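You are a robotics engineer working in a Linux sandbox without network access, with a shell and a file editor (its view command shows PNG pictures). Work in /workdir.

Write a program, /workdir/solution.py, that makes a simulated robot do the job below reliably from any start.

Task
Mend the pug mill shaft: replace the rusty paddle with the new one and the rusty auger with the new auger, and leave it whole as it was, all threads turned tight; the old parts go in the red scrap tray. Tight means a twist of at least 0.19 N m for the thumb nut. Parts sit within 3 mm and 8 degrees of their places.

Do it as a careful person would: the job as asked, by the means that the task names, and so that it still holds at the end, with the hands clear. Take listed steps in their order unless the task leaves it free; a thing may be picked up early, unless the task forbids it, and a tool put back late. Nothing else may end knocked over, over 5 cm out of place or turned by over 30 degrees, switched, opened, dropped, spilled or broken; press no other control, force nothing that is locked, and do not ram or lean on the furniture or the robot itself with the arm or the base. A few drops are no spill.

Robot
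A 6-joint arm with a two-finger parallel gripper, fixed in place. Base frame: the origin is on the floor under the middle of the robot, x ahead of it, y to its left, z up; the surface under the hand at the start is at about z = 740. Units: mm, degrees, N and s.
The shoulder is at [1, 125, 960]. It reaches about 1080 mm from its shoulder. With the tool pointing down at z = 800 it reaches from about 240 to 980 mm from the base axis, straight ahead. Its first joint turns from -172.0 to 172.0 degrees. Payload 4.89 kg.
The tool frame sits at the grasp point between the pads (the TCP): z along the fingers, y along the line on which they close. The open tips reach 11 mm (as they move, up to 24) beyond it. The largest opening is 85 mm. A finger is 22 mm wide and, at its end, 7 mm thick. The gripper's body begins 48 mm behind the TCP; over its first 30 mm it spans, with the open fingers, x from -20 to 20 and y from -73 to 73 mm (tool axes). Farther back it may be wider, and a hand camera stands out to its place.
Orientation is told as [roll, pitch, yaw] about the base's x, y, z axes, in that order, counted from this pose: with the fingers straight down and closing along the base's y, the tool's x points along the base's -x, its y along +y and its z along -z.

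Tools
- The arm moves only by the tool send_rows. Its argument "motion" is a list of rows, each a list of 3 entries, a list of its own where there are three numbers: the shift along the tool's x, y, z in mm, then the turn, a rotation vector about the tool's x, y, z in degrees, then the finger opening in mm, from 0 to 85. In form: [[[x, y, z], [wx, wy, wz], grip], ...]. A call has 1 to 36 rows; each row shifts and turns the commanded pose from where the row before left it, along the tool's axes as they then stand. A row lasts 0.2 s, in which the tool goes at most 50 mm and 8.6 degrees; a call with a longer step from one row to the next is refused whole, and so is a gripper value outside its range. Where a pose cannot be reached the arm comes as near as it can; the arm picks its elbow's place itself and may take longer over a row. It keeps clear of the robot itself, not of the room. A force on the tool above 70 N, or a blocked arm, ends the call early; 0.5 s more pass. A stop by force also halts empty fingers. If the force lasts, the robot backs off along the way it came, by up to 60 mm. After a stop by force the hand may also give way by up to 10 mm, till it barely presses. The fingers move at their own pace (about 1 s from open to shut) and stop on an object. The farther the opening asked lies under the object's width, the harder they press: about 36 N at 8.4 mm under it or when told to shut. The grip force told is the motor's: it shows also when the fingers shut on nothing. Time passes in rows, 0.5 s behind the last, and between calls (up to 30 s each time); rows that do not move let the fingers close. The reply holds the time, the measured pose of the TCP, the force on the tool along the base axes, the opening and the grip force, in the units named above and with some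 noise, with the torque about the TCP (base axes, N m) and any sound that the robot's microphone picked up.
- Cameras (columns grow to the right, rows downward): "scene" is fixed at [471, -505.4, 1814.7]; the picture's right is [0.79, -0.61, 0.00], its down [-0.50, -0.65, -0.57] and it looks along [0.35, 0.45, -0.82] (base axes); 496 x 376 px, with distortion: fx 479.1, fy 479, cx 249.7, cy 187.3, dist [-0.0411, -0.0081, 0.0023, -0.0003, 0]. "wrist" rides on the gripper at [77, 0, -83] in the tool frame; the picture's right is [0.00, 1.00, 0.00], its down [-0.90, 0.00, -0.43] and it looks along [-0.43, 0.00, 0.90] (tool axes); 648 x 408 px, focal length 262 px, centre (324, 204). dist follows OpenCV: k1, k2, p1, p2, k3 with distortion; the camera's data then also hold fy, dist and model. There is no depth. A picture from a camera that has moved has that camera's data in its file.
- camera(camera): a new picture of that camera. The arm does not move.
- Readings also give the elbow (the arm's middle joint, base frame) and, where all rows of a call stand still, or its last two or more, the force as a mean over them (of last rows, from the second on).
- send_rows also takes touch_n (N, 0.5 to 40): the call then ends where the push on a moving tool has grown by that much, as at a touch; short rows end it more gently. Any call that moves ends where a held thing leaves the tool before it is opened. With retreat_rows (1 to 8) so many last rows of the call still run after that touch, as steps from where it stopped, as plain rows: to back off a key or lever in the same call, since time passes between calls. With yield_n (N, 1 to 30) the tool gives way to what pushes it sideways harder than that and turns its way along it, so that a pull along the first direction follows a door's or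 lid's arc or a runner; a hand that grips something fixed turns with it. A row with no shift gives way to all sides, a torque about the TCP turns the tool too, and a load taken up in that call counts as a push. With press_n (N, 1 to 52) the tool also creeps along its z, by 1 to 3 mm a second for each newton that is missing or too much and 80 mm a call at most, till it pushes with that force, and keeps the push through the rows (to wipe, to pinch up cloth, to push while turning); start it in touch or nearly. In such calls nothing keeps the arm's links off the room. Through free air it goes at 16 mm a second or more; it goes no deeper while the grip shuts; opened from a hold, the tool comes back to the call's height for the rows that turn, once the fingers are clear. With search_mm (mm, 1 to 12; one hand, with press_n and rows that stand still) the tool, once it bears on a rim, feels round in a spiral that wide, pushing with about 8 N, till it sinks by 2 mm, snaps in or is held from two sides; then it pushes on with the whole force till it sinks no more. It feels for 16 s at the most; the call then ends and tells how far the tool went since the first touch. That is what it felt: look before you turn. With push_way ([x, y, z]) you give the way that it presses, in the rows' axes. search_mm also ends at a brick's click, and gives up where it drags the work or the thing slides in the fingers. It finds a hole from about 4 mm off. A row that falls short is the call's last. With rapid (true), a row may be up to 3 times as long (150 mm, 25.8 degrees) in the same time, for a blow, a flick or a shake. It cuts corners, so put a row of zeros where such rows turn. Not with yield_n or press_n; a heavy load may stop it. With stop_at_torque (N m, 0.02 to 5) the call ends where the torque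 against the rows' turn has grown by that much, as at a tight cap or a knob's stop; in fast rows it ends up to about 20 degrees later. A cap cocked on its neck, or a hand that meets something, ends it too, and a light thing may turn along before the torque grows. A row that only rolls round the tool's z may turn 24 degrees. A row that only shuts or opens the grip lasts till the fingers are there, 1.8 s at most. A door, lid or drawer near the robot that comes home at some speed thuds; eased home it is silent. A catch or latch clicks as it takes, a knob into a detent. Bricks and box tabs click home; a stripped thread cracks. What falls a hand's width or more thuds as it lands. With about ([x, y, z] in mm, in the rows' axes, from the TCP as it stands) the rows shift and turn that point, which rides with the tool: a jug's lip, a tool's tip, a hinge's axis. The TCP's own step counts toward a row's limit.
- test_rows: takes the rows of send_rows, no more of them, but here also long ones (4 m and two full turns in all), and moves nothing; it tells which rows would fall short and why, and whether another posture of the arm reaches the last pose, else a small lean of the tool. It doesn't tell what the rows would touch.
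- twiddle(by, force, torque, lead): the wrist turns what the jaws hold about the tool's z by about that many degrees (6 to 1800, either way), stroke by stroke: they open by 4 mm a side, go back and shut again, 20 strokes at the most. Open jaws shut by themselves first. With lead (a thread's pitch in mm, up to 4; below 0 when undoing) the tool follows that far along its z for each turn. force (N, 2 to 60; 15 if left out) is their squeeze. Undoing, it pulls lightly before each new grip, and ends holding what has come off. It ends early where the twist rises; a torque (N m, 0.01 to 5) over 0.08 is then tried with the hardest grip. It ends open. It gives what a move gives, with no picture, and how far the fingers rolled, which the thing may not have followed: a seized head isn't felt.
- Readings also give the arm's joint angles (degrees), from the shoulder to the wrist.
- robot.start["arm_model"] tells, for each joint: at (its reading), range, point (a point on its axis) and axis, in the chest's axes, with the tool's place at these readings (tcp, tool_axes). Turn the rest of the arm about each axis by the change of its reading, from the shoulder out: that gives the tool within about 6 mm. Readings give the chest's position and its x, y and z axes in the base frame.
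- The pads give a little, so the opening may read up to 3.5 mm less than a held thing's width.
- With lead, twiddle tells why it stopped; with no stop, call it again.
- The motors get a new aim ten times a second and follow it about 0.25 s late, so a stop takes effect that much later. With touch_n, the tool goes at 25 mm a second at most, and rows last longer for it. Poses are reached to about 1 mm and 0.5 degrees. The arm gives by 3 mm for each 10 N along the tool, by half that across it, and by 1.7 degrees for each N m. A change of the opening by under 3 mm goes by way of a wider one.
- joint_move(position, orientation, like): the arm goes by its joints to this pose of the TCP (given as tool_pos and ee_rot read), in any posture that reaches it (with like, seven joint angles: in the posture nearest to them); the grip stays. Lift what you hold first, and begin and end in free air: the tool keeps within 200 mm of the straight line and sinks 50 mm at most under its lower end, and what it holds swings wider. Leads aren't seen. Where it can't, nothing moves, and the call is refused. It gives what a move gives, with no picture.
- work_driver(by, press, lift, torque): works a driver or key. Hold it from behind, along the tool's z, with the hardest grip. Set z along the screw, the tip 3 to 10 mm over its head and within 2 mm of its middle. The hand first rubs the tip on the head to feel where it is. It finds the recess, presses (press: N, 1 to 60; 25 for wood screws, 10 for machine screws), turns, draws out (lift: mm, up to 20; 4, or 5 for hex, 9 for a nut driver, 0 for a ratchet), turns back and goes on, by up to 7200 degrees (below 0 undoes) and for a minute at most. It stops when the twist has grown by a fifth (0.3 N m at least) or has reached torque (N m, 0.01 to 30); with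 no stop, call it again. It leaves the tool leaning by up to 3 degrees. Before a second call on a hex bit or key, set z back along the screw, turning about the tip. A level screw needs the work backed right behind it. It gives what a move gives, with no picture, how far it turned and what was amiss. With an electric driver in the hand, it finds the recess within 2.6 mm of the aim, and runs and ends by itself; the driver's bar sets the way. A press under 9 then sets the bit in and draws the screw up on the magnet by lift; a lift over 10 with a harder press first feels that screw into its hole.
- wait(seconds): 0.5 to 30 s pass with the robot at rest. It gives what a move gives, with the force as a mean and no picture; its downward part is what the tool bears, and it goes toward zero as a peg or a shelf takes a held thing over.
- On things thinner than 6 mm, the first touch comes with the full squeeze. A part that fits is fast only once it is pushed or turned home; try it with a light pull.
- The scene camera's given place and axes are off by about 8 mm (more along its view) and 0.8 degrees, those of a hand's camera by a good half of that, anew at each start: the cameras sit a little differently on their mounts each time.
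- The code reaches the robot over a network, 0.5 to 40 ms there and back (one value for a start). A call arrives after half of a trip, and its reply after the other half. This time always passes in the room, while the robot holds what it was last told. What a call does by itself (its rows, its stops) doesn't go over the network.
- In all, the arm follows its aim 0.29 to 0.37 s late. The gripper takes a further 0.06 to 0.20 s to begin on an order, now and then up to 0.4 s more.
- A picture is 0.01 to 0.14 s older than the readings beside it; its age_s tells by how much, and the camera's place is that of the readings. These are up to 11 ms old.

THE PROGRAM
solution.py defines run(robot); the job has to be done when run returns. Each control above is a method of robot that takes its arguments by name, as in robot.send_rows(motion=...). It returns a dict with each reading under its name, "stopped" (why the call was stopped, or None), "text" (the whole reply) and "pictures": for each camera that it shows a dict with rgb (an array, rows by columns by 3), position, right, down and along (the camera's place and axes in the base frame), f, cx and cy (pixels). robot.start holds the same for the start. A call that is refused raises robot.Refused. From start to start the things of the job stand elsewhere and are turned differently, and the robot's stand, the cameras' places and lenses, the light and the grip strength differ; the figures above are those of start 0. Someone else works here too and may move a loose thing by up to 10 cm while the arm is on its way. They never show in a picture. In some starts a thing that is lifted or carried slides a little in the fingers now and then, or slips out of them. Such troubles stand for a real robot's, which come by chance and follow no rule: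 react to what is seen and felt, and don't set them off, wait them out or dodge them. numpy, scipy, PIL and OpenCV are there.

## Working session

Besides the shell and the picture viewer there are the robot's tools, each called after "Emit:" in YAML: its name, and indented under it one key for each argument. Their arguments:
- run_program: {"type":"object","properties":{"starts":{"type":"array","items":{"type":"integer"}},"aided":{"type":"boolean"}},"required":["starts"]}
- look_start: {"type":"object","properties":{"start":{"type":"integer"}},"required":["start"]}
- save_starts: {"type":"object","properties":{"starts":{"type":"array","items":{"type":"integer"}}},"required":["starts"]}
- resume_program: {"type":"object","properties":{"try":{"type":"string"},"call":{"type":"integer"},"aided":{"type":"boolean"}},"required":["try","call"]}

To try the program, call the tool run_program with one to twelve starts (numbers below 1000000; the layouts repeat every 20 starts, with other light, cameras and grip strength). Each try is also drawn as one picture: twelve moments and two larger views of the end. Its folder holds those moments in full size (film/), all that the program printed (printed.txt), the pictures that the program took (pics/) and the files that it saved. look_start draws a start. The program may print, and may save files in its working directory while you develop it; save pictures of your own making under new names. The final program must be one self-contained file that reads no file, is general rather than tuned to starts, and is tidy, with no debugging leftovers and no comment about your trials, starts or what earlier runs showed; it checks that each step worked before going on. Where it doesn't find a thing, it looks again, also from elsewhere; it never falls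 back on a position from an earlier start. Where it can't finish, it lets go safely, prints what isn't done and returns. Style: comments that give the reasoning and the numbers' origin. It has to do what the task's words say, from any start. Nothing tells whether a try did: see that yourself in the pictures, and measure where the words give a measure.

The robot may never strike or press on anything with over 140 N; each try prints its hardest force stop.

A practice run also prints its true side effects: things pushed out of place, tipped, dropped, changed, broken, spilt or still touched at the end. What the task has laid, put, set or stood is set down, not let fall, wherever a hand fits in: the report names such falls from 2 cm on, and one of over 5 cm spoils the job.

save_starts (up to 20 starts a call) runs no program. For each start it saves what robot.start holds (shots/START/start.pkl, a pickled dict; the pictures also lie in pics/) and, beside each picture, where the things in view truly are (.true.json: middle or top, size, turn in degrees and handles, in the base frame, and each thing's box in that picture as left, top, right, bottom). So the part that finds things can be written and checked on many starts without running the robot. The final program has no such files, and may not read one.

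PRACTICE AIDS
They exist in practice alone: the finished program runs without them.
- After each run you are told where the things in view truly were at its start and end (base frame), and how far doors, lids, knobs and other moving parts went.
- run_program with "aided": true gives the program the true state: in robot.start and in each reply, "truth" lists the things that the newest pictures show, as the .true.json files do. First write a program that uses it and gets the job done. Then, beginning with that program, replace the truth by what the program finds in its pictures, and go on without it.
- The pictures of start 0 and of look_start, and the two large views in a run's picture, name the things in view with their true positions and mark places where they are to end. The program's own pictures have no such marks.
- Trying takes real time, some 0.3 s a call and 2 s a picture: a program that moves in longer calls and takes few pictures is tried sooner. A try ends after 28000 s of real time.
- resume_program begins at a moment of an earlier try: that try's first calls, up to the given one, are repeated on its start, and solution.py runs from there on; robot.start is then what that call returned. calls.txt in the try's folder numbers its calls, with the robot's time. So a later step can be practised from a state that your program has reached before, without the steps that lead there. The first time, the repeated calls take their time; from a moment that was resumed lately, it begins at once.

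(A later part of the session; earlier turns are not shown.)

Emit:
run_program:
  starts: [0]
  aided: true

```text
start 0: the program ran to its end; ended at 53 s after 44 calls; force stops 0; side effects: pug nut is still touched; picture: runs/007_start0/film.png
truly, at the start (base frame, mm): paddle middle [800.0, 100.0, 794.0], turned -90.0 degrees; paddle middle [800.0, 100.0, 822.0], turned 0.0 degrees; paddle middle [683.0, -99.0, 754.0], turned 152.0 degrees; paddle middle [800.0, 100.0, 878.0], turned 0.0 degrees; auger middle [915.0, -47.0, 767.0], turned -73.0 degrees; thumb nut middle [800.0, 100.0, 955.0], turned -90.0 degrees; rusty paddle middle [800.0, 100.0, 850.0], turned -90.0 degrees; rusty auger middle [800.0, 100.0, 919.0], turned -90.0 degrees; red scrap tray top [800.0, 410.0, 744.0], turned -90.0 degrees
truly, at the end (base frame, mm): paddle middle [800.0, 100.0, 794.0], turned -90.0 degrees; paddle middle [800.0, 100.0, 822.0], turned 0.0 degrees; paddle middle [683.0, -99.0, 754.0], turned 152.0 degrees; paddle middle [800.0, 100.0, 878.0], turned 0.0 degrees; auger middle [915.0, -47.0, 767.0], turned -73.0 degrees; thumb nut middle [800.0, 100.0, 955.0], turned -90.0 degrees; rusty paddle middle [800.0, 100.0, 850.0], turned -90.0 degrees; rusty auger middle [800.0, 100.0, 919.0], turned -90.0 degrees; scrap tray middle [800.0, 410.0, 755.0], turned -90.0 degrees
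 q6 -2.6 Mz 0.03 Fz -0.1 w 50.6  
 q6 -2.6 Mz 0.02 Fz 0.3 w 50.6  
fix q6 -2.6 Mz -0.02 Fz 0.4 w 50.6  
fix q6 -2.7 Mz 0.0 Fz 0.3 w 50.6  
 q6 -2.7 Mz 0.02 Fz 0.6 w 35.9  
undo q6 -4.2 Mz -0.35 Fz -0.8 w 35.9  
undo q6 -6.2 Mz -0.31 Fz 0.3 w 35.9  
undo q6 -8.3 Mz -0.26 Fz -1.0 w 35.5  
undo q6 -10.5 Mz -0.16 Fz 2.7 w 35.5  
undo q6 -12.3 Mz -0.15 Fz -0.2 w 35.5  
undo q6 -152.5 Mz -0.03 Fz -0.3 w 34.4  
fast q6 -29.5 Mz -0.23 Fz -0.1 w 34.4 stopped in row 8: the torque grew by the amount asked; the commanded p 
   TRUE thumb nut [800.0, 100.0, 955.0] -78.0 0 [947.0, 964.0]
undo q6 -131.5 Mz -0.04 Fz 0.0 w 34.4  
slow q6 -37.3 Mz -0.17 Fz -0.2 w 34.4 stopped in row 21: the torque grew by the amount asked; the commanded  
   TRUE thumb nut [800.0, 100.0, 955.0] -70.0 0 [947.0, 964.0]
undo q6 -72.8 Mz -0.02 Fz 0.5 w 34.4  
do q6 -68.9 Mz 0.04 Fz 0.2 w 34.4  
do q6 -64.8 Mz 0.08 Fz -0.2 w 34.4  
do q6 -61.0 Mz 0.03 Fz 0.7 w 34.4  
do q6 -56.7 Mz 0.04 Fz 0.3 w 34.4  
do q6 -52.9 Mz 0.03 Fz 0.6 w 34.4  
do q6 -48.8 Mz 0.04 Fz -0.4 w 34.4  
do q6 -45.0 Mz 0.07 Fz -2.5 w 34.4  
do q6 -41.0 Mz 0.11 Fz -0.3 w 34.4  
do q6 -37.0 Mz 0.19 Fz -0.7 w 34.4  
do q6 -33.2 Mz 0.22 Fz -0.1 w 34.4  
do q6 -29.3 Mz 0.28 Fz 0.9 w 34.4  
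do q6 -25.3 Mz 0.35 Fz 0.3 w 34.4  
do q6 -21.4 Mz 0.32 Fz -0.6 w 34.4  
do q6 -17.4 Mz 0.36 Fz 0.7 w 34.4  
do q6 -14.1 Mz 0.71 Fz -3.1 w 35.4  
do q6 -9.9 Mz 0.54 Fz -2.8 w 35.9  
do q6 -5.6 Mz 0.44 Fz -0.2 w 35.9  
do q6 -1.3 Mz 0.31 Fz -0.4 w 35.9  
do q6 2.6 Mz 0.22 Fz -0.4 w 35.5  
do q6 6.9 Mz 0.17 Fz -0.3 w 35.5  
do q6 11.0 Mz 0.1 Fz 2.5 w 34.8  
do q6 14.1 Mz 0.62 Fz 2.2 w 34.8  
do q6 17.9 Mz 0.56 Fz 2.8 w 35.7  
do q6 22.3 Mz 0.48 Fz -0.6 w 35.7  
do q6 26.3 Mz 0.38 Fz 0.3 w 36.0  
do q6 30.5 Mz 0.31 Fz 0.5 w 36.0  
   TRUE thumb nut [800.0, 100.0, 955.0] -90.0 0 [947.0, 964.0]
```

```bash
cd /workdir && ls && ls src dev runs && cat src/a_geom.py src/b_shapes.py
```

```text
dev
dump.py
pics
runs
shots
solution.py
src
start0
dev:
base.py
e1.py
e2.py
e3.py
e4.py
e5.py
e6.py
kin0.py
leaflets.pkl
lib.py
mont.py
shape_out.json
shapefit.py
t1.py
t2.py
t3.py
t4.py

runs:
002_start0
003_start0
004_start0
005_start0
006_start0
007_start0

src:
a_geom.py
b_shapes.py
c_view.py
d_find.py
e_arm.py
import functools
import itertools

import cv2
import numpy as np
from scipy import ndimage
from scipy.spatial.distance import cdist
from scipy.spatial.transform import Rotation

# ---------------------------------------------------------------------------------------------
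# Poses: 4 x 4 matrices, mm and degrees
# ---------------------------------------------------------------------------------------------

UP = np.array([0.0, 0.0, 1.0])
TOOL_DOWN = np.diag([-1.0, 1.0, -1.0])  # the tool's axes at roll = pitch = yaw = 0


def rot(vector):
    return Rotation.from_rotvec(np.array(vector, float), degrees=True).as_matrix()


def rotvec(matrix):
    return Rotation.from_matrix(matrix[:3, :3]).as_rotvec(degrees=True)


def pose(place=(0, 0, 0), axes=None):
    result = np.eye(4)
    result[:3, 3] = place
    if axes is not None:
        result[:3, :3] = axes
    return result


def upright(place, yaw):
    return pose(place, rot([0, 0, yaw]))


def inv(frame):
    return pose(-frame[:3, :3].T @ frame[:3, 3], frame[:3, :3].T)


def apply(frame, points):
    return np.asarray(points, float) @ frame[:3, :3].T + frame[:3, 3]


def shifted(frame, by):
    return pose(frame[:3, 3] + by, frame[:3, :3])


def apart(a, b):
    """Distance and angle between two poses."""
    return np.linalg.norm(a[:3, 3] - b[:3, 3]), np.linalg.norm(rotvec(inv(a) @ b))


def wrap(angle, period=360.0):
    return (angle + period / 2) % period - period / 2


def bearing(vector):
    return np.degrees(np.arctan2(vector[1], vector[0]))


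def heading(angle):
    return np.array([np.cos(np.radians(angle)), np.sin(np.radians(angle)), 0.0])


def yaw_of(frame):
    return bearing(frame[:2, 0])


def tilt_of(frame):
    return np.degrees(np.arccos(np.clip(frame[2, 2], -1, 1)))


def tool_axes(yaw, lean):
    """Fingers down, then swung by `lean` towards the heading `yaw`; the camera goes under."""
    return rot([0, 0, yaw]) @ rot([0, -lean, 0]) @ TOOL_DOWN


# ---------------------------------------------------------------------------------------------
# Shapes, measured on close pictures. Each has its origin in the middle of its foot, z up.
# ---------------------------------------------------------------------------------------------

class Mesh:
    """Closed solids, each given as a row of outlines with equally many corners."""

    def __init__(self, *solids):
        corners, faces = [], []
        for rings in solids:
            rings = np.array(rings, float)
            count, n = rings.shape[:2]
            looped = np.allclose(rings[0], rings[-1])
            index = np.arange(count * n).reshape(count, n)
            if looped:
                index[-1] = index[0]
            a, b = index[:-1], index[1:]
            c, d = np.roll(a, -1, 1), np.roll(b, -1, 1)
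            new = [np.stack(t, -1).reshape(-1, 3) for t in ((a, c, d), (a, d, b))]
            if not looped:
                for ring in (index[0, ::-1], index[-1]):
                    new.append([(ring[0], ring[k], ring[k + 1]) for k in range(1, n - 1)])
            new, points = np.vstack(new), rings.reshape(-1, 3)
            if np.linalg.det(points[new]).sum() < 0:  # a negative volume: wound inside out
                new = new[:, ::-1]
            faces.append(new + sum(map(len, corners)))
            corners.append(points)
        self.corners, self.faces = np.vstack(corners), np.vstack(faces)
        self.triangles = t = self.corners[self.faces]
        normals = np.cross(t[:, 1] - t[:, 0], t[:, 2] - t[:, 0])
        self.normals = normals / np.linalg.norm(normals, axis=1, keepdims=True)
        sides = {}
        for k, face in enumerate(self.faces.tolist()):
            for edge in zip(face, face[1:] + face[:1]):
                sides.setdefault(tuple(sorted(edge)), []).append(k)
        edges, sides = np.array(list(sides)), np.array(list(sides.values()))
        bend = (self.normals[sides[:, 0]] * self.normals[sides[:, 1]]).sum(1)
        real = bend < 0.9999
        self.edges, self.sides, self.sharp = edges[real], sides[real], bend[real] < 0.75
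        self.clouds = {}

    def outline(self, eye):
        """The edges that show from `eye`, unless hidden: silhouettes and creases."""
        front = ((eye - self.triangles[:, 0]) * self.normals).sum(1)[self.sides] > 0
        return self.edges[(front[:, 0] != front[:, 1]) | (self.sharp & front[:, 0])]

    def hides(self, eye, points, slack=1.5):
        """Which points lie over `slack` mm behind a face, as seen from `eye`."""
        t = self.triangles - eye
        depth = (t[:, 0] * self.normals).sum(1)
        front = depth < 0
        rays = points - eye
        rays = rays * (1 - slack / np.linalg.norm(rays, axis=1, keepdims=True))
        hit = rays @ self.normals[front].T < depth[front]
        for k in range(3):
            hit &= rays @ np.cross(t[front, k], t[front, (k + 1) % 3]).T <= 0
        return hit.any(1)

    def cloud(self, step):
        """Points all over the surface, about `step` apart."""
        if step not in self.clouds:
            points = []
            for a, b, c in self.triangles:
                n = int(1.5 * max(np.linalg.norm(b - a), np.linalg.norm(c - a)) / step) + 1
                i, j = np.triu_indices(n + 1)
                points.append(a + np.outer(i, b - a) / n + np.outer(n - j, c - a) / n)
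            points = np.vstack([self.corners] + points)
            self.clouds[step] = points[np.unique(np.round(points / step), axis=0, return_index=True)[1]]
        return self.clouds[step]


def circle(radius, z, n=32):
    a = np.arange(n) * 2 * np.pi / n
    return np.stack([radius * np.cos(a), radius * np.sin(a), np.full(n, z)], 1)


def square(half, z, n=32):
    ring = circle(1.0, z, n)
    ring[:, :2] *= half / np.abs(ring[:, :2]).max(1, keepdims=True)
    return ring


def oblong(half_x, half_y, z):
    return np.array([[half_x, half_y, z], [-half_x, half_y, z], [-half_x, -half_y, z], [half_x, -half_y, z]])


def box(low, high):
    middle, half = (np.add(high, low)) / 2, np.subtract(high, low) / 2
    return [oblong(half[0], half[1], side * half[2]) + middle for side in (-1, 1)]


HUB = 18.0  # radius of the hubs and of the nut
PADDLE_HEIGHT, AUGER_HEIGHT, NUT_HEIGHT = 28.0, 54.0, 17.0
# Heights on the shaft, over the table.
FIRST_PADDLE = 40.0
PADDLES = 4
AUGER_FOOT = FIRST_PADDLE + PADDLES * PADDLE_HEIGHT
NUT_FOOT = AUGER_FOOT + AUGER_HEIGHT + 0.5
SQUARE_TOP, STUD_TOP = 198.0, 226.0
THREAD_PITCH, THREAD_RUN = 1.25, 7.5  # M8; the nut is free after six turns
TRAY_HALF, TRAY_RIM, TRAY_FLOOR = np.array([95.0, 88.5]), 30.0, 4.0


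def hub(height, bore):
    radius = HUB - 0.1
    return [circle(radius, 0), circle(radius, height), square(bore, height), square(bore, 0), circle(radius, 0)]


def blade(turn):
    """A flat plate, pitched by 30 degrees; its half width at four distances from the axis."""
    frame = pose([0, 0, PADDLE_HEIGHT / 2], rot([0, 0, turn]) @ rot([30, 0, 0]))
    return [apply(frame, oblong(half, 2.65, x)[:, [2, 0, 1]])
            for x, half in ((14, 9.1), (48, 13.9), (61, 13.9), (65.8, 10))]


def flight(turn):
    """Half a turn of a screw, 3 mm thick, that rises by 24 mm."""
    section = oblong(14.5, 1.4, 0)[:, [0, 2, 1]] + [31.5, 0, 0]
    return [apply(upright([0, 0, 5 + 24 * s], turn + 180 * s), section) for s in np.linspace(0, 1, 17)]


def turned(*profile):
    return [circle(radius, z) for radius, z in profile]


PADDLE = Mesh(hub(PADDLE_HEIGHT, 9.1), blade(0), blade(180))
AUGER = Mesh(hub(AUGER_HEIGHT, 9.1), flight(0), flight(180))
NUT = Mesh(turned((4.3, 0), (8, 0), (8, 3), (17.7, 3), (17.7, NUT_HEIGHT), (4.3, NUT_HEIGHT), (4.3, 0)))
STAND = Mesh(box([-70, -70, 0], [70, 70, 8.5]), turned((27, 8), (27, 30)), turned((19, 29), (19, FIRST_PADDLE)),
             [oblong(7.9, 7.9, 39), oblong(7.9, 7.9, SQUARE_TOP), oblong(5.6, 5.6, 204)],
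             [circle(3.6, 203, 16), circle(3.6, STUD_TOP - 0.5, 16)])
TRAY = Mesh([oblong(*(TRAY_HALF - inset), z)
             for inset, z in ((4, 0), (0, TRAY_RIM), (4, TRAY_RIM), (7, TRAY_FLOOR))])
# The leaflet is a card that leans back, along y, from its front edge.
LEAFLET = Mesh([np.array([[x, 0, 0], [x, 180, 271], [x, 182, 270], [x, 2, 0]]) for x in (-215, 215)])


def finger_tip(opening):
    """How far the tips reach beyond the TCP: they swing on 57 mm links, from 11 to 24 mm."""
    return np.sqrt(57.2 ** 2 - (opening / 2 - 5.6) ** 2) - 32.6


def hand_boxes(opening):
    """Low and high corners, in tool axes, of boxes that cover the hand. The pads come first."""
    h, tip = opening / 2, finger_tip(opening)
    finger = np.array([[(-11, h, tip - 38), (11, h + 7.5, tip)],
                       [(-8, h + 7, tip - 45), (8, h + 14, tip - 4)],
                       [(-20, h + 1, tip - 60), (20, h + 16, tip - 39)],
                       [(-15, h + 10, tip - 72), (15, h + 32, tip - 46)],
                       [(-20, 0.55 * h, -100), (20, 60 + 0.3 * h, tip - 58)]])
    other = finger.copy()
    other[:, :, 1] = -finger[:, ::-1, 1]
    body = [[(-22, -40, -100), (22, 40, -56)],      # palm
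            [(-38, -38, -190), (38, 38, -90)],      # motor and force sensor
            [(-56, -21, -119), (-30, 21, -82)],     # box on the back of the hand
            [(36, -8, -126), (72, 8, -100)],        # camera's stalk
            [(65, -22, -113), (99, 22, -92)],       # camera: it is tilted, so two boxes
            [(72, -22, -95), (92, 22, -79)]]
    return np.vstack([np.stack([finger, other], 1).reshape(-1, 2, 3), body])


def hub_grip(yaw, lean, floor):
    """The tool's pose, in a round part's axes, with the pads' lowest corner `floor` over its foot.

    The part's axis runs through the pads' middle at no lean, and through that corner at 45 degrees."""
    axes, side = tool_axes(yaw, lean), 1 if lean >= 0 else -1
    corner = floor * UP - heading(yaw) * side * 11 * (1 - abs(lean) / 45)
    return pose(corner - axes @ [11 * side, 0, finger_tip(2 * HUB)], axes)


class Kind:
    """A shape, the turn after which it looks the same, and its grips as (cost, tool pose)."""

    def __init__(self, mesh, period, grips=()):
        self.mesh, self.period, self.grips = mesh, period, list(grips)
        self.low, self.high = mesh.corners.min(0), mesh.corners.max(0)
        self.middle = (self.low + self.high) / 2
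        self.radius = (self.high - self.middle).max()


# A paddle sits 100 mm and more below the top of the shaft, and the palm is only 56 mm behind
# the TCP. So the hand leans out of the shaft's way, along a blade, which lies between the fingers.
PADDLE_KIND = Kind(PADDLE, 180, [(abs(lean - 42) / 4 + abs(skew) / 4, hub_grip(yaw + skew, lean, 3))
                                 for yaw in (0, 180) for skew in (0, -15, 15) for lean in (42, 47, 20, 0, -20)])
# The auger is held above its flights (30.5 mm). A lean helps only to reach farther out.
AUGER_KIND = Kind(AUGER, 180, [(abs(lean) / 15 + (yaw % 90 != 0) + (yaw % 180 != 0) / 2, hub_grip(yaw, lean, 33))
                               for yaw in range(0, 360, 30) for lean in (0, 15, 30, 45, -30)])
NUT_KIND = Kind(NUT, 0, [(abs(lean) / 15, hub_grip(yaw, lean, 2.5))
                         for yaw in range(0, 360, 20) for lean in (0, 20, 35, 45, -30)])
TRAY_KIND, LEAFLET_KIND, STAND_KIND = Kind(TRAY, 180), Kind(LEAFLET, 360), Kind(STAND, 90)


class Thing:
    def __init__(self, name, kind, colour):
        self.name, self.kind, self.colour = name, kind, colour
        self.pose = None     # None while it isn't known
        self.fallen = False  # it left the fingers, so it may lie any way up

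    @property
    def body(self):
        return self.kind.mesh, self.pose

    @property
    def middle(self):
        return apply(self.pose, self.kind.middle)
```

```bash
cd /workdir && cat src/c_view.py src/d_find.py
```

```text
# ---------------------------------------------------------------------------------------------
# Pictures, and shapes fitted to the edges in them
# ---------------------------------------------------------------------------------------------

class View:
    """One picture with its camera. `eye` is the camera's pose, corrected for its mount."""

    def __init__(self, picture, tool=None, opening=None, mount=np.eye(4), grey=None):
        self.rgb = cv2.GaussianBlur(np.asarray(picture["rgb"], np.float32), (0, 0), 0.7)
        self.size = np.array(self.rgb.shape[1::-1])
        axes = np.array([picture["right"], picture["down"], picture["along"]], float).T
        self.told = pose(picture["position"], Rotation.from_matrix(axes).as_matrix())
        self.focal = np.array([picture["f"], picture.get("fy", picture["f"])])
        self.centre = np.array([picture["cx"], picture["cy"]]) - 0.5  # pixel middles
        self.dist = np.array(picture.get("dist", np.zeros(5)), float)
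        self.tool, self.opening = tool, opening
        self.set_mount(mount)
        # The table fills most of a picture; its grey takes out the light and the colour cast.
        self.grey = np.median(self.rgb[self.free], axis=0) if grey is None else grey

    def set_mount(self, mount, margin=5):
        """Correct the camera's pose, and mark the pixels that the fingers leave free."""
        self.eye = self.told @ mount
        covered = np.zeros(self.rgb.shape[:2], np.uint8)
        if self.tool is not None:
            for low, high in hand_boxes(self.opening)[:11]:
                corners = apply(self.tool, np.vstack(box(np.maximum(low, [-99, -99, -85]), high)))
                cv2.fillConvexPoly(covered, cv2.convexHull(self.project(corners).astype(np.int32)), 1)
        self.free = cv2.dilate(covered, np.ones((margin, margin), np.uint8)) == 0

    def project(self, points, eye=None):
        local = apply(inv(self.eye if eye is None else eye), points)
        xy = local[..., :2] / np.maximum(local[..., 2:], 1.0)
        if self.dist.any():
            r2 = np.minimum((xy ** 2).sum(-1, keepdims=True), 1.0)
            xy = xy * (1 + self.dist[0] * r2 + self.dist[1] * r2 ** 2)
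        return xy * self.focal + self.centre

    def on_level(self, pixels, z):
        """Where the rays through these pixels meet the level z."""
        xy = (np.asarray(pixels, float) - self.centre) / self.focal
        r2 = (xy ** 2).sum(-1, keepdims=True)
        xy = xy / (1 + self.dist[0] * r2 + self.dist[1] * r2 ** 2)
        rays = np.concatenate([xy, np.ones_like(r2)], -1) @ self.eye[:3, :3].T
        return self.eye[:3, 3] + rays * (z - self.eye[2, 3]) / np.minimum(rays[..., 2:], -1e-3)

    def shows(self, pixels):
        inside = ((pixels > 3) & (pixels < self.size - 4)).all(-1)
        return inside & self.read(self.free, pixels)

    def read(self, image, pixels):
        at = np.clip(np.round(pixels), 0, self.size - 1).astype(int)
        return image[at[..., 1], at[..., 0]]

    def colours(self):
        """A mask for each colour, by the logarithms of red/green and green/blue against the table.

        The things read: tray (0.8, 0.1), rust (0.3, 0.13), brass (0.2, 0.8), new auger (-0.45, -0.45)."""
        red, green, blue = np.moveaxis(np.log((self.rgb + 4) / (self.grey + 4)), 2, 0)
        a, b = red - green, green - blue
        plain = (np.abs(a + 0.03) < 0.13) & (np.abs(b + 0.04) < 0.16)
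        return {"red": (a > 0.52) & (b < 0.35),
                "rust": (a > 0.16) & (a < 0.52) & (b > 0) & (b < 0.33),
                "brass": (a > 0) & (a < 0.52) & (b > 0.36),
                "blue": (a < -0.2) & (b < -0.25),
                "steel": plain,
                "white": plain & (green > 0.35)}

    def edge_maps(self):
        """For eight directions of an edge's normal: how clearly (0 to 1) one passes near each pixel."""
        level = np.linalg.norm(self.rgb, axis=2) + 40
        dx, dy = (cv2.Sobel(self.rgb, -1, *order) / 8 for order in ((1, 0), (0, 1)))
        slopes = np.array([np.linalg.norm(dx * np.cos(a) + dy * np.sin(a), axis=2) / level
                           for a in np.arange(8, dtype=np.float32) * np.pi / 8])
        contrast = np.maximum(slopes - np.roll(slopes, 4, axis=0), 0) / 0.03
        return np.array([cv2.GaussianBlur(cv2.dilate(c ** 2 / (1 + c ** 2), None), (0, 0), 1) for c in contrast])

    def covered_by(self, bodies):
        mask = np.zeros(self.rgb.shape[:2], np.uint8)
        for mesh, frame in bodies:
            world = apply(frame, mesh.triangles)
            ahead = (apply(inv(self.eye), world)[..., 2] > 10).all(1)
            for corners in self.project(world[ahead]).astype(np.int32):
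                cv2.fillConvexPoly(mask, corners, 1)
        return cv2.dilate(mask, np.ones((7, 7), np.uint8)) > 0

    def hidden(self, points, bodies):
        result = np.zeros(len(points), bool)
        for mesh, frame in bodies:
            back = inv(frame)
            result[~result] = mesh.hides(apply(back, self.eye[:3, 3]), apply(back, points[~result]))
        return result

    def edge_points(self, mesh, frame, others=(), spacing=3.0):
        """Points on a body's visible edges, in its own axes, and the edges' normals in the picture."""
        ends = mesh.corners[mesh.outline(apply(inv(frame), self.eye[:3, 3]))]
        run = np.diff(self.project(apply(frame, ends)), axis=1)[:, 0]
        length = np.linalg.norm(run, axis=1) + 1e-6
        total = np.concatenate([[0], np.cumsum(np.minimum(length, 400))])
        along = np.interp(np.arange(spacing / 2, total[-1], spacing), total, np.arange(len(total)))
        edge, share = along.astype(int), along[:, None] % 1
        points = ends[edge, 0] * (1 - share) + ends[edge, 1] * share
        world = apply(frame, points)
        seen = self.shows(self.project(world))
        seen[seen] = ~self.hidden(world[seen], [(mesh, frame), *others])
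        return points[seen], (run / length[:, None])[edge[seen]] @ [[0, 1], [-1, 0]]

    def edges_across(self, pixels, normals, reach):
        """Offsets and weights (0 to 1) of the colour edges within `reach` along each normal."""
        steps = np.arange(-reach - 1, reach + 1.01, 0.5)
        profile = 0
        for aside in (-1, 0, 1):  # a mean along the edge tells it from grain and from crossing edges
            start = pixels + aside * normals @ [[0, 1], [-1, 0]]
            at = (start[:, None] + normals[:, None] * steps[:, None]).astype(np.float32)
            profile = profile + cv2.remap(self.rgb, at, None, cv2.INTER_CUBIC, borderMode=cv2.BORDER_REPLICATE) / 3
        slope = np.linalg.norm(profile[:, 2:] - profile[:, :-2], axis=2)
        a, b, c = slope[:, :-2], slope[:, 1:-1], slope[:, 2:]
        peak = (b > a) & (b >= c)
        offsets = steps[2:-2] + 0.25 * peak * (a - c) / np.minimum(a - 2 * b + c, -1e-6)
        # The table's mottling changes by under 2 % a pixel; half weight is given at twice that.
        contrast = b / (np.linalg.norm(profile[:, 2:-2], axis=2) + 40) / 0.04
        return offsets, peak * contrast ** 3 / (1 + contrast ** 3)


def fit_edges(views, model, start, spread, widths, others=()):
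    """Fit the numbers that `model` turns into (bodies, mount or None) to the edges in the views.

    `spread` is how far each number is expected to lie from `start`. Each point of the model is
    drawn to the edges near it; what counts as near shrinks through `widths` (pixels).
    Gives the numbers, and the share of the points that then lie on an edge."""
    start, spread = np.array(start, float), np.array(spread, float)
    values, score = start.copy(), 0.0
    for width in widths:
        bodies, mount = model(values)
        points, normals, found = [], [], []
        for view in views:
            if mount is not None:
                view.set_mount(mount, margin=int(5 + 4 * width))
            for k, (mesh, frame) in enumerate(bodies):
                own, across = view.edge_points(mesh, frame, [*bodies[:k], *bodies[k + 1:], *others])
                if len(own):
                    points.append((view, k, own))
                    normals.append(across)
                    found.append(view.edges_across(view.project(apply(frame, own)), across, 3 * width + 1))
        if sum(map(len, normals)) < 20:
            return values, 0.0
        normals = np.vstack(normals)
        offsets, weights = (np.vstack(column) for column in zip(*found))

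        def pixels(numbers):
            frames, fix = model(numbers)
            return np.vstack([v.project(apply(frames[i][1], p), None if fix is None else v.told @ fix)
                              for v, i, p in points])

        now = pixels(values)
        slopes = np.stack([((pixels(values + 0.01 * unit) - now) * normals).sum(1) / 0.01
                           for unit in np.eye(len(values))], 1)
        change = np.zeros(len(values))
        stiffness = (1 + width ** 2) * 4 / spread ** 2  # neighbouring points err alike, some four at a time
        for _ in range(6):
            near = weights * np.exp(-0.5 * ((offsets - (slopes @ change)[:, None]) / width) ** 2)
            total = near.sum(1) + 1e-9
            aim, trust = (near * offsets).sum(1) / total, total / (total + 0.3)
            change = np.linalg.solve(slopes.T @ (slopes * trust[:, None]) + np.diag(stiffness),
                                     slopes.T @ (trust * aim) + stiffness * (start - values))
        values = values + change
        score = (weights * np.exp(-0.5 * (offsets - (slopes @ change)[:, None]) ** 2)).max(1).mean()
    return values, score


# ---------------------------------------------------------------------------------------------
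# Finding things
# ---------------------------------------------------------------------------------------------

# How far a pose may be off, as shifts along and turns about the base's axes.
LYING = (15, 15, 0.3, 0.2, 0.2, 15)
ANYHOW = (15, 15, 6, 20, 20, 20)


def moved(frame, middle, numbers):
    """The pose shifted by three numbers and turned, about the body's middle, by three more."""
    centre = apply(frame, middle)
    return pose(centre + numbers[:3], rot(numbers[3:])) @ shifted(frame, -centre)


def refine(views, thing, guess, spread, widths, others=()):
    """The thing's pose near `guess`, and how well (0 to 1) its edges and its colour agree there."""
    kind = thing.kind
    numbers, score = fit_edges(views, lambda n: ([(kind.mesh, moved(guess, kind.middle, n))], None),
                               np.zeros(6), spread, widths, others)
    frame = moved(guess, kind.middle, numbers)
    return frame, score * min(1.0, colour_share(views, thing, frame, others) / 0.7)


def colour_share(views, thing, frame, others=()):
    """The share of the thing's visible surface that has its colour, were it at that pose."""
    points = apply(frame, thing.kind.mesh.cloud(round(thing.kind.radius / 8)))
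    agree = []
    for view in views:
        pixels = view.project(points)
        seen = view.shows(pixels) & ~view.hidden(points, others)
        agree.extend(view.read(ndimage.binary_dilation(view.colours[thing.colour]), pixels[seen]))
    return np.mean(agree) if agree else 0.0


def seen_share(view, thing, frame, others=()):
    points = apply(frame, thing.kind.mesh.cloud(round(thing.kind.radius / 8)))
    return np.mean(view.shows(view.project(points)) & ~view.hidden(points, others))


def level_grid(centre, radius, z, step):
    line = np.arange(-radius, radius + 1, step)
    x, y = np.meshgrid(centre[0] + line, centre[1] + line)
    return np.stack([x, y, np.full_like(x, z, dtype=float)], -1)


def likely_spots(view, thing, centre, radius, table, others, count=3):
    """Places on the table where the thing's colour shows; for grey steel, where edges crowd."""
    if thing.colour == "steel":
        marks = (view.edge_maps.max(0) > 0.5) & ~view.covered_by(others)
        others = ()
    else:
        marks = view.colours[thing.colour]
    step = max(4.0, thing.kind.radius / 12)
    grid = level_grid(centre, radius + thing.kind.radius, table + thing.kind.middle[2], step)
    pixels = view.project(grid)
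    marked = view.read(marks, pixels) & view.shows(pixels)
    marked[marked] = ~view.hidden(grid[marked], others)
    density = ndimage.gaussian_filter(marked.astype(float), 0.45 * thing.kind.radius / step, mode="constant")
    peaks = (density == ndimage.maximum_filter(density, 5)) & (density > 0.04)
    return grid[peaks][np.argsort(-density[peaks])[:count]]


def slide(view, thing, frame, reach, others):
    """Slide the thing's outline over the picture by up to `reach` mm; gives the best score and pose."""
    kind = thing.kind
    middle = apply(frame, kind.middle)
    scale = view.focal[0] / max(apply(inv(view.eye), middle)[2], 50)  # pixels a mm
    points, normals = view.edge_points(kind.mesh, frame, others, max(1.5, kind.radius * scale / 9))
    if len(points) < 25:
        return 0.0, frame
    line = np.arange(-int(reach * scale / 2), int(reach * scale / 2) + 1) * 2
    shifts = np.stack(np.meshgrid(line, line), -1).reshape(-1, 1, 2)
    at = np.clip(np.round(view.project(apply(frame, points))).astype(int) + shifts, 0, view.size - 1)
    direction = np.round(np.arctan2(normals[:, 1], normals[:, 0]) * 8 / np.pi).astype(int) % 8
    scores = view.edge_maps[direction, at[..., 1], at[..., 0]].mean(1)
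    inside = view.project(apply(frame, kind.mesh.cloud(round(kind.radius / 3)) * 0.9 + kind.middle * 0.1))
    scores *= 0.5 + view.read(view.colours[thing.colour], inside + shifts).mean(1)
    best = scores.argmax()
    return scores[best], shifted(frame, view.on_level(view.project(middle) + shifts[best, 0], middle[2]) - middle)


def resting(kind, axes, spot, table):
    """The pose with these axes, the middle over `spot` and the lowest point on the table."""
    place = np.asarray(spot, float) - axes @ kind.middle
    place[2] = table - (kind.mesh.corners @ axes[2]).min()
    return pose(place, axes)


def attitudes(kind, any_way_up):
    """Axes to try: upright at every yaw, or with the own axis in every direction."""
    if not any_way_up:
        return [rot([0, 0, yaw]) for yaw in np.arange(0, max(kind.period, 1), 7.5)]
    most = 90 if kind is PADDLE_KIND else 180  # a paddle is the same either way up
    return [rot([0, 0, yaw]) @ rot([0, tilt, 0]) @ rot([0, 0, spin])
            for tilt in np.arange(0, most + 1, 22.5)
            for yaw in np.linspace(0, 360, 1 + int(17 * np.sin(np.radians(tilt))), endpoint=False)
            for spin in range(0, max(kind.period, 1), 15 if kind is PADDLE_KIND else 30)]


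def search(view, thing, centre, radius, table, others, any_way_up=False):
    """Poses of the thing within `radius` of `centre` as (pose, score), the best first."""
    tries = [slide(view, thing, resting(thing.kind, axes, spot, table), 0.5 * thing.kind.radius, others)
             for spot in likely_spots(view, thing, centre, radius, table, others)
             for axes in attitudes(thing.kind, any_way_up)]
    tries.sort(key=lambda t: -t[0])
    found = [refine([view], thing, frame, ANYHOW if any_way_up else LYING, (3, 2, 1.3, 0.9), others)
             for score, frame in tries[:12 if any_way_up else 4] if score > 0]
    return sorted(found, key=lambda f: -f[1])


def stack_seats():
    """The poses of the paddles (from the lowest up), the auger and the nut in the stand's axes."""
    return ([upright([0, 0, FIRST_PADDLE + k * PADDLE_HEIGHT], 90 * (k % 2)) for k in range(PADDLES)]
            + [pose([0, 0, AUGER_FOOT]), pose([0, 0, NUT_FOOT])])


def whole_shaft(stand):
    meshes = [PADDLE] * PADDLES + [AUGER, NUT]
    return [(STAND, stand)] + [(mesh, stand @ seat) for mesh, seat in zip(meshes, stack_seats())]


def spot_shaft(view, table):
    """Where the picture shows brass at the nut's height over rust at the auger's, or None."""
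    density = 1.0
    for colour, height, blur in (("brass", NUT_FOOT + 10, 2), ("rust", AUGER_FOOT + 20, 4)):
        pixels = view.project(level_grid((0, 0), 1200, table + height, 6))
        marked = view.read(view.colours[colour], pixels) & view.shows(pixels)
        # Less the same, blurred more widely: a patch counts, a floor or wall of that colour doesn't.
        near, wide = (ndimage.gaussian_filter(marked.astype(float), b) for b in (blur, 3 * blur))
        density = density * np.maximum(near - 1.5 * wide, 0)
    if density.max() < 0.01:
        return None
    return level_grid((0, 0), 1200, table, 6).reshape(-1, 3)[density.argmax()]


def fit_shaft(views, stand, mount, widths, free_mount=True):
    """Fit the stand (place and yaw) and the camera's mount to views of the whole shaft."""
    def unpack(n):
        return shifted(stand, n[:3]) @ upright((0, 0, 0), n[3]), mount @ pose(n[4:7], rot(n[7:]))

    def model(n):
        frame, fix = unpack(n)
        return whole_shaft(frame), fix

    # The hand camera is told to be off by about 5 mm and half a degree.
    spread = np.concatenate([[30, 30, 10, 15], np.array([5, 5, 5, 0.6, 0.6, 0.6]) * (1 if free_mount else 0.01)])
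    numbers, score = fit_edges(views, model, np.zeros(10), spread, widths)
    return (*unpack(numbers), score)


def find_leaflet(views, leaflet, centre):
    """The pose of the white card near `centre` and its score. It faces the robot, roughly."""
    # Pairs of points just inside and just outside its border, in the card's own axes.
    border = square(1.0, 0, 24)[:, :2]
    span = np.array([[LEAFLET_KIND.high[0], 0, 0], LEAFLET_KIND.middle])
    inner, outer = (LEAFLET_KIND.middle + share * border @ span for share in (0.87, 1.13))
    places = level_grid(centre, 700, centre[2], 25).reshape(-1, 3)
    tries = []
    for yaw in bearing(centre) - 90 + np.arange(-90, 91, 10):
        axes, scores = rot([0, 0, yaw]), np.zeros(len(places))
        for view in views:
            a, b = (view.project(places[:, None] + points @ axes.T) for points in (inner, outer))
            white = view.colours["white"].astype(int)
            scores += ((view.read(white, a) - view.read(white, b)) * view.shows(a) * view.shows(b)).sum(1)
        tries.append((scores.max(), pose(places[scores.argmax()], axes)))
    tries.sort(key=lambda t: -t[0])
    return max((refine(views, leaflet, frame, (40, 40, 0.3, 0.2, 0.2, 15), (8, 6, 4, 3, 2, 1.3))
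                for _, frame in tries[:3]), key=lambda found: found[1])
```

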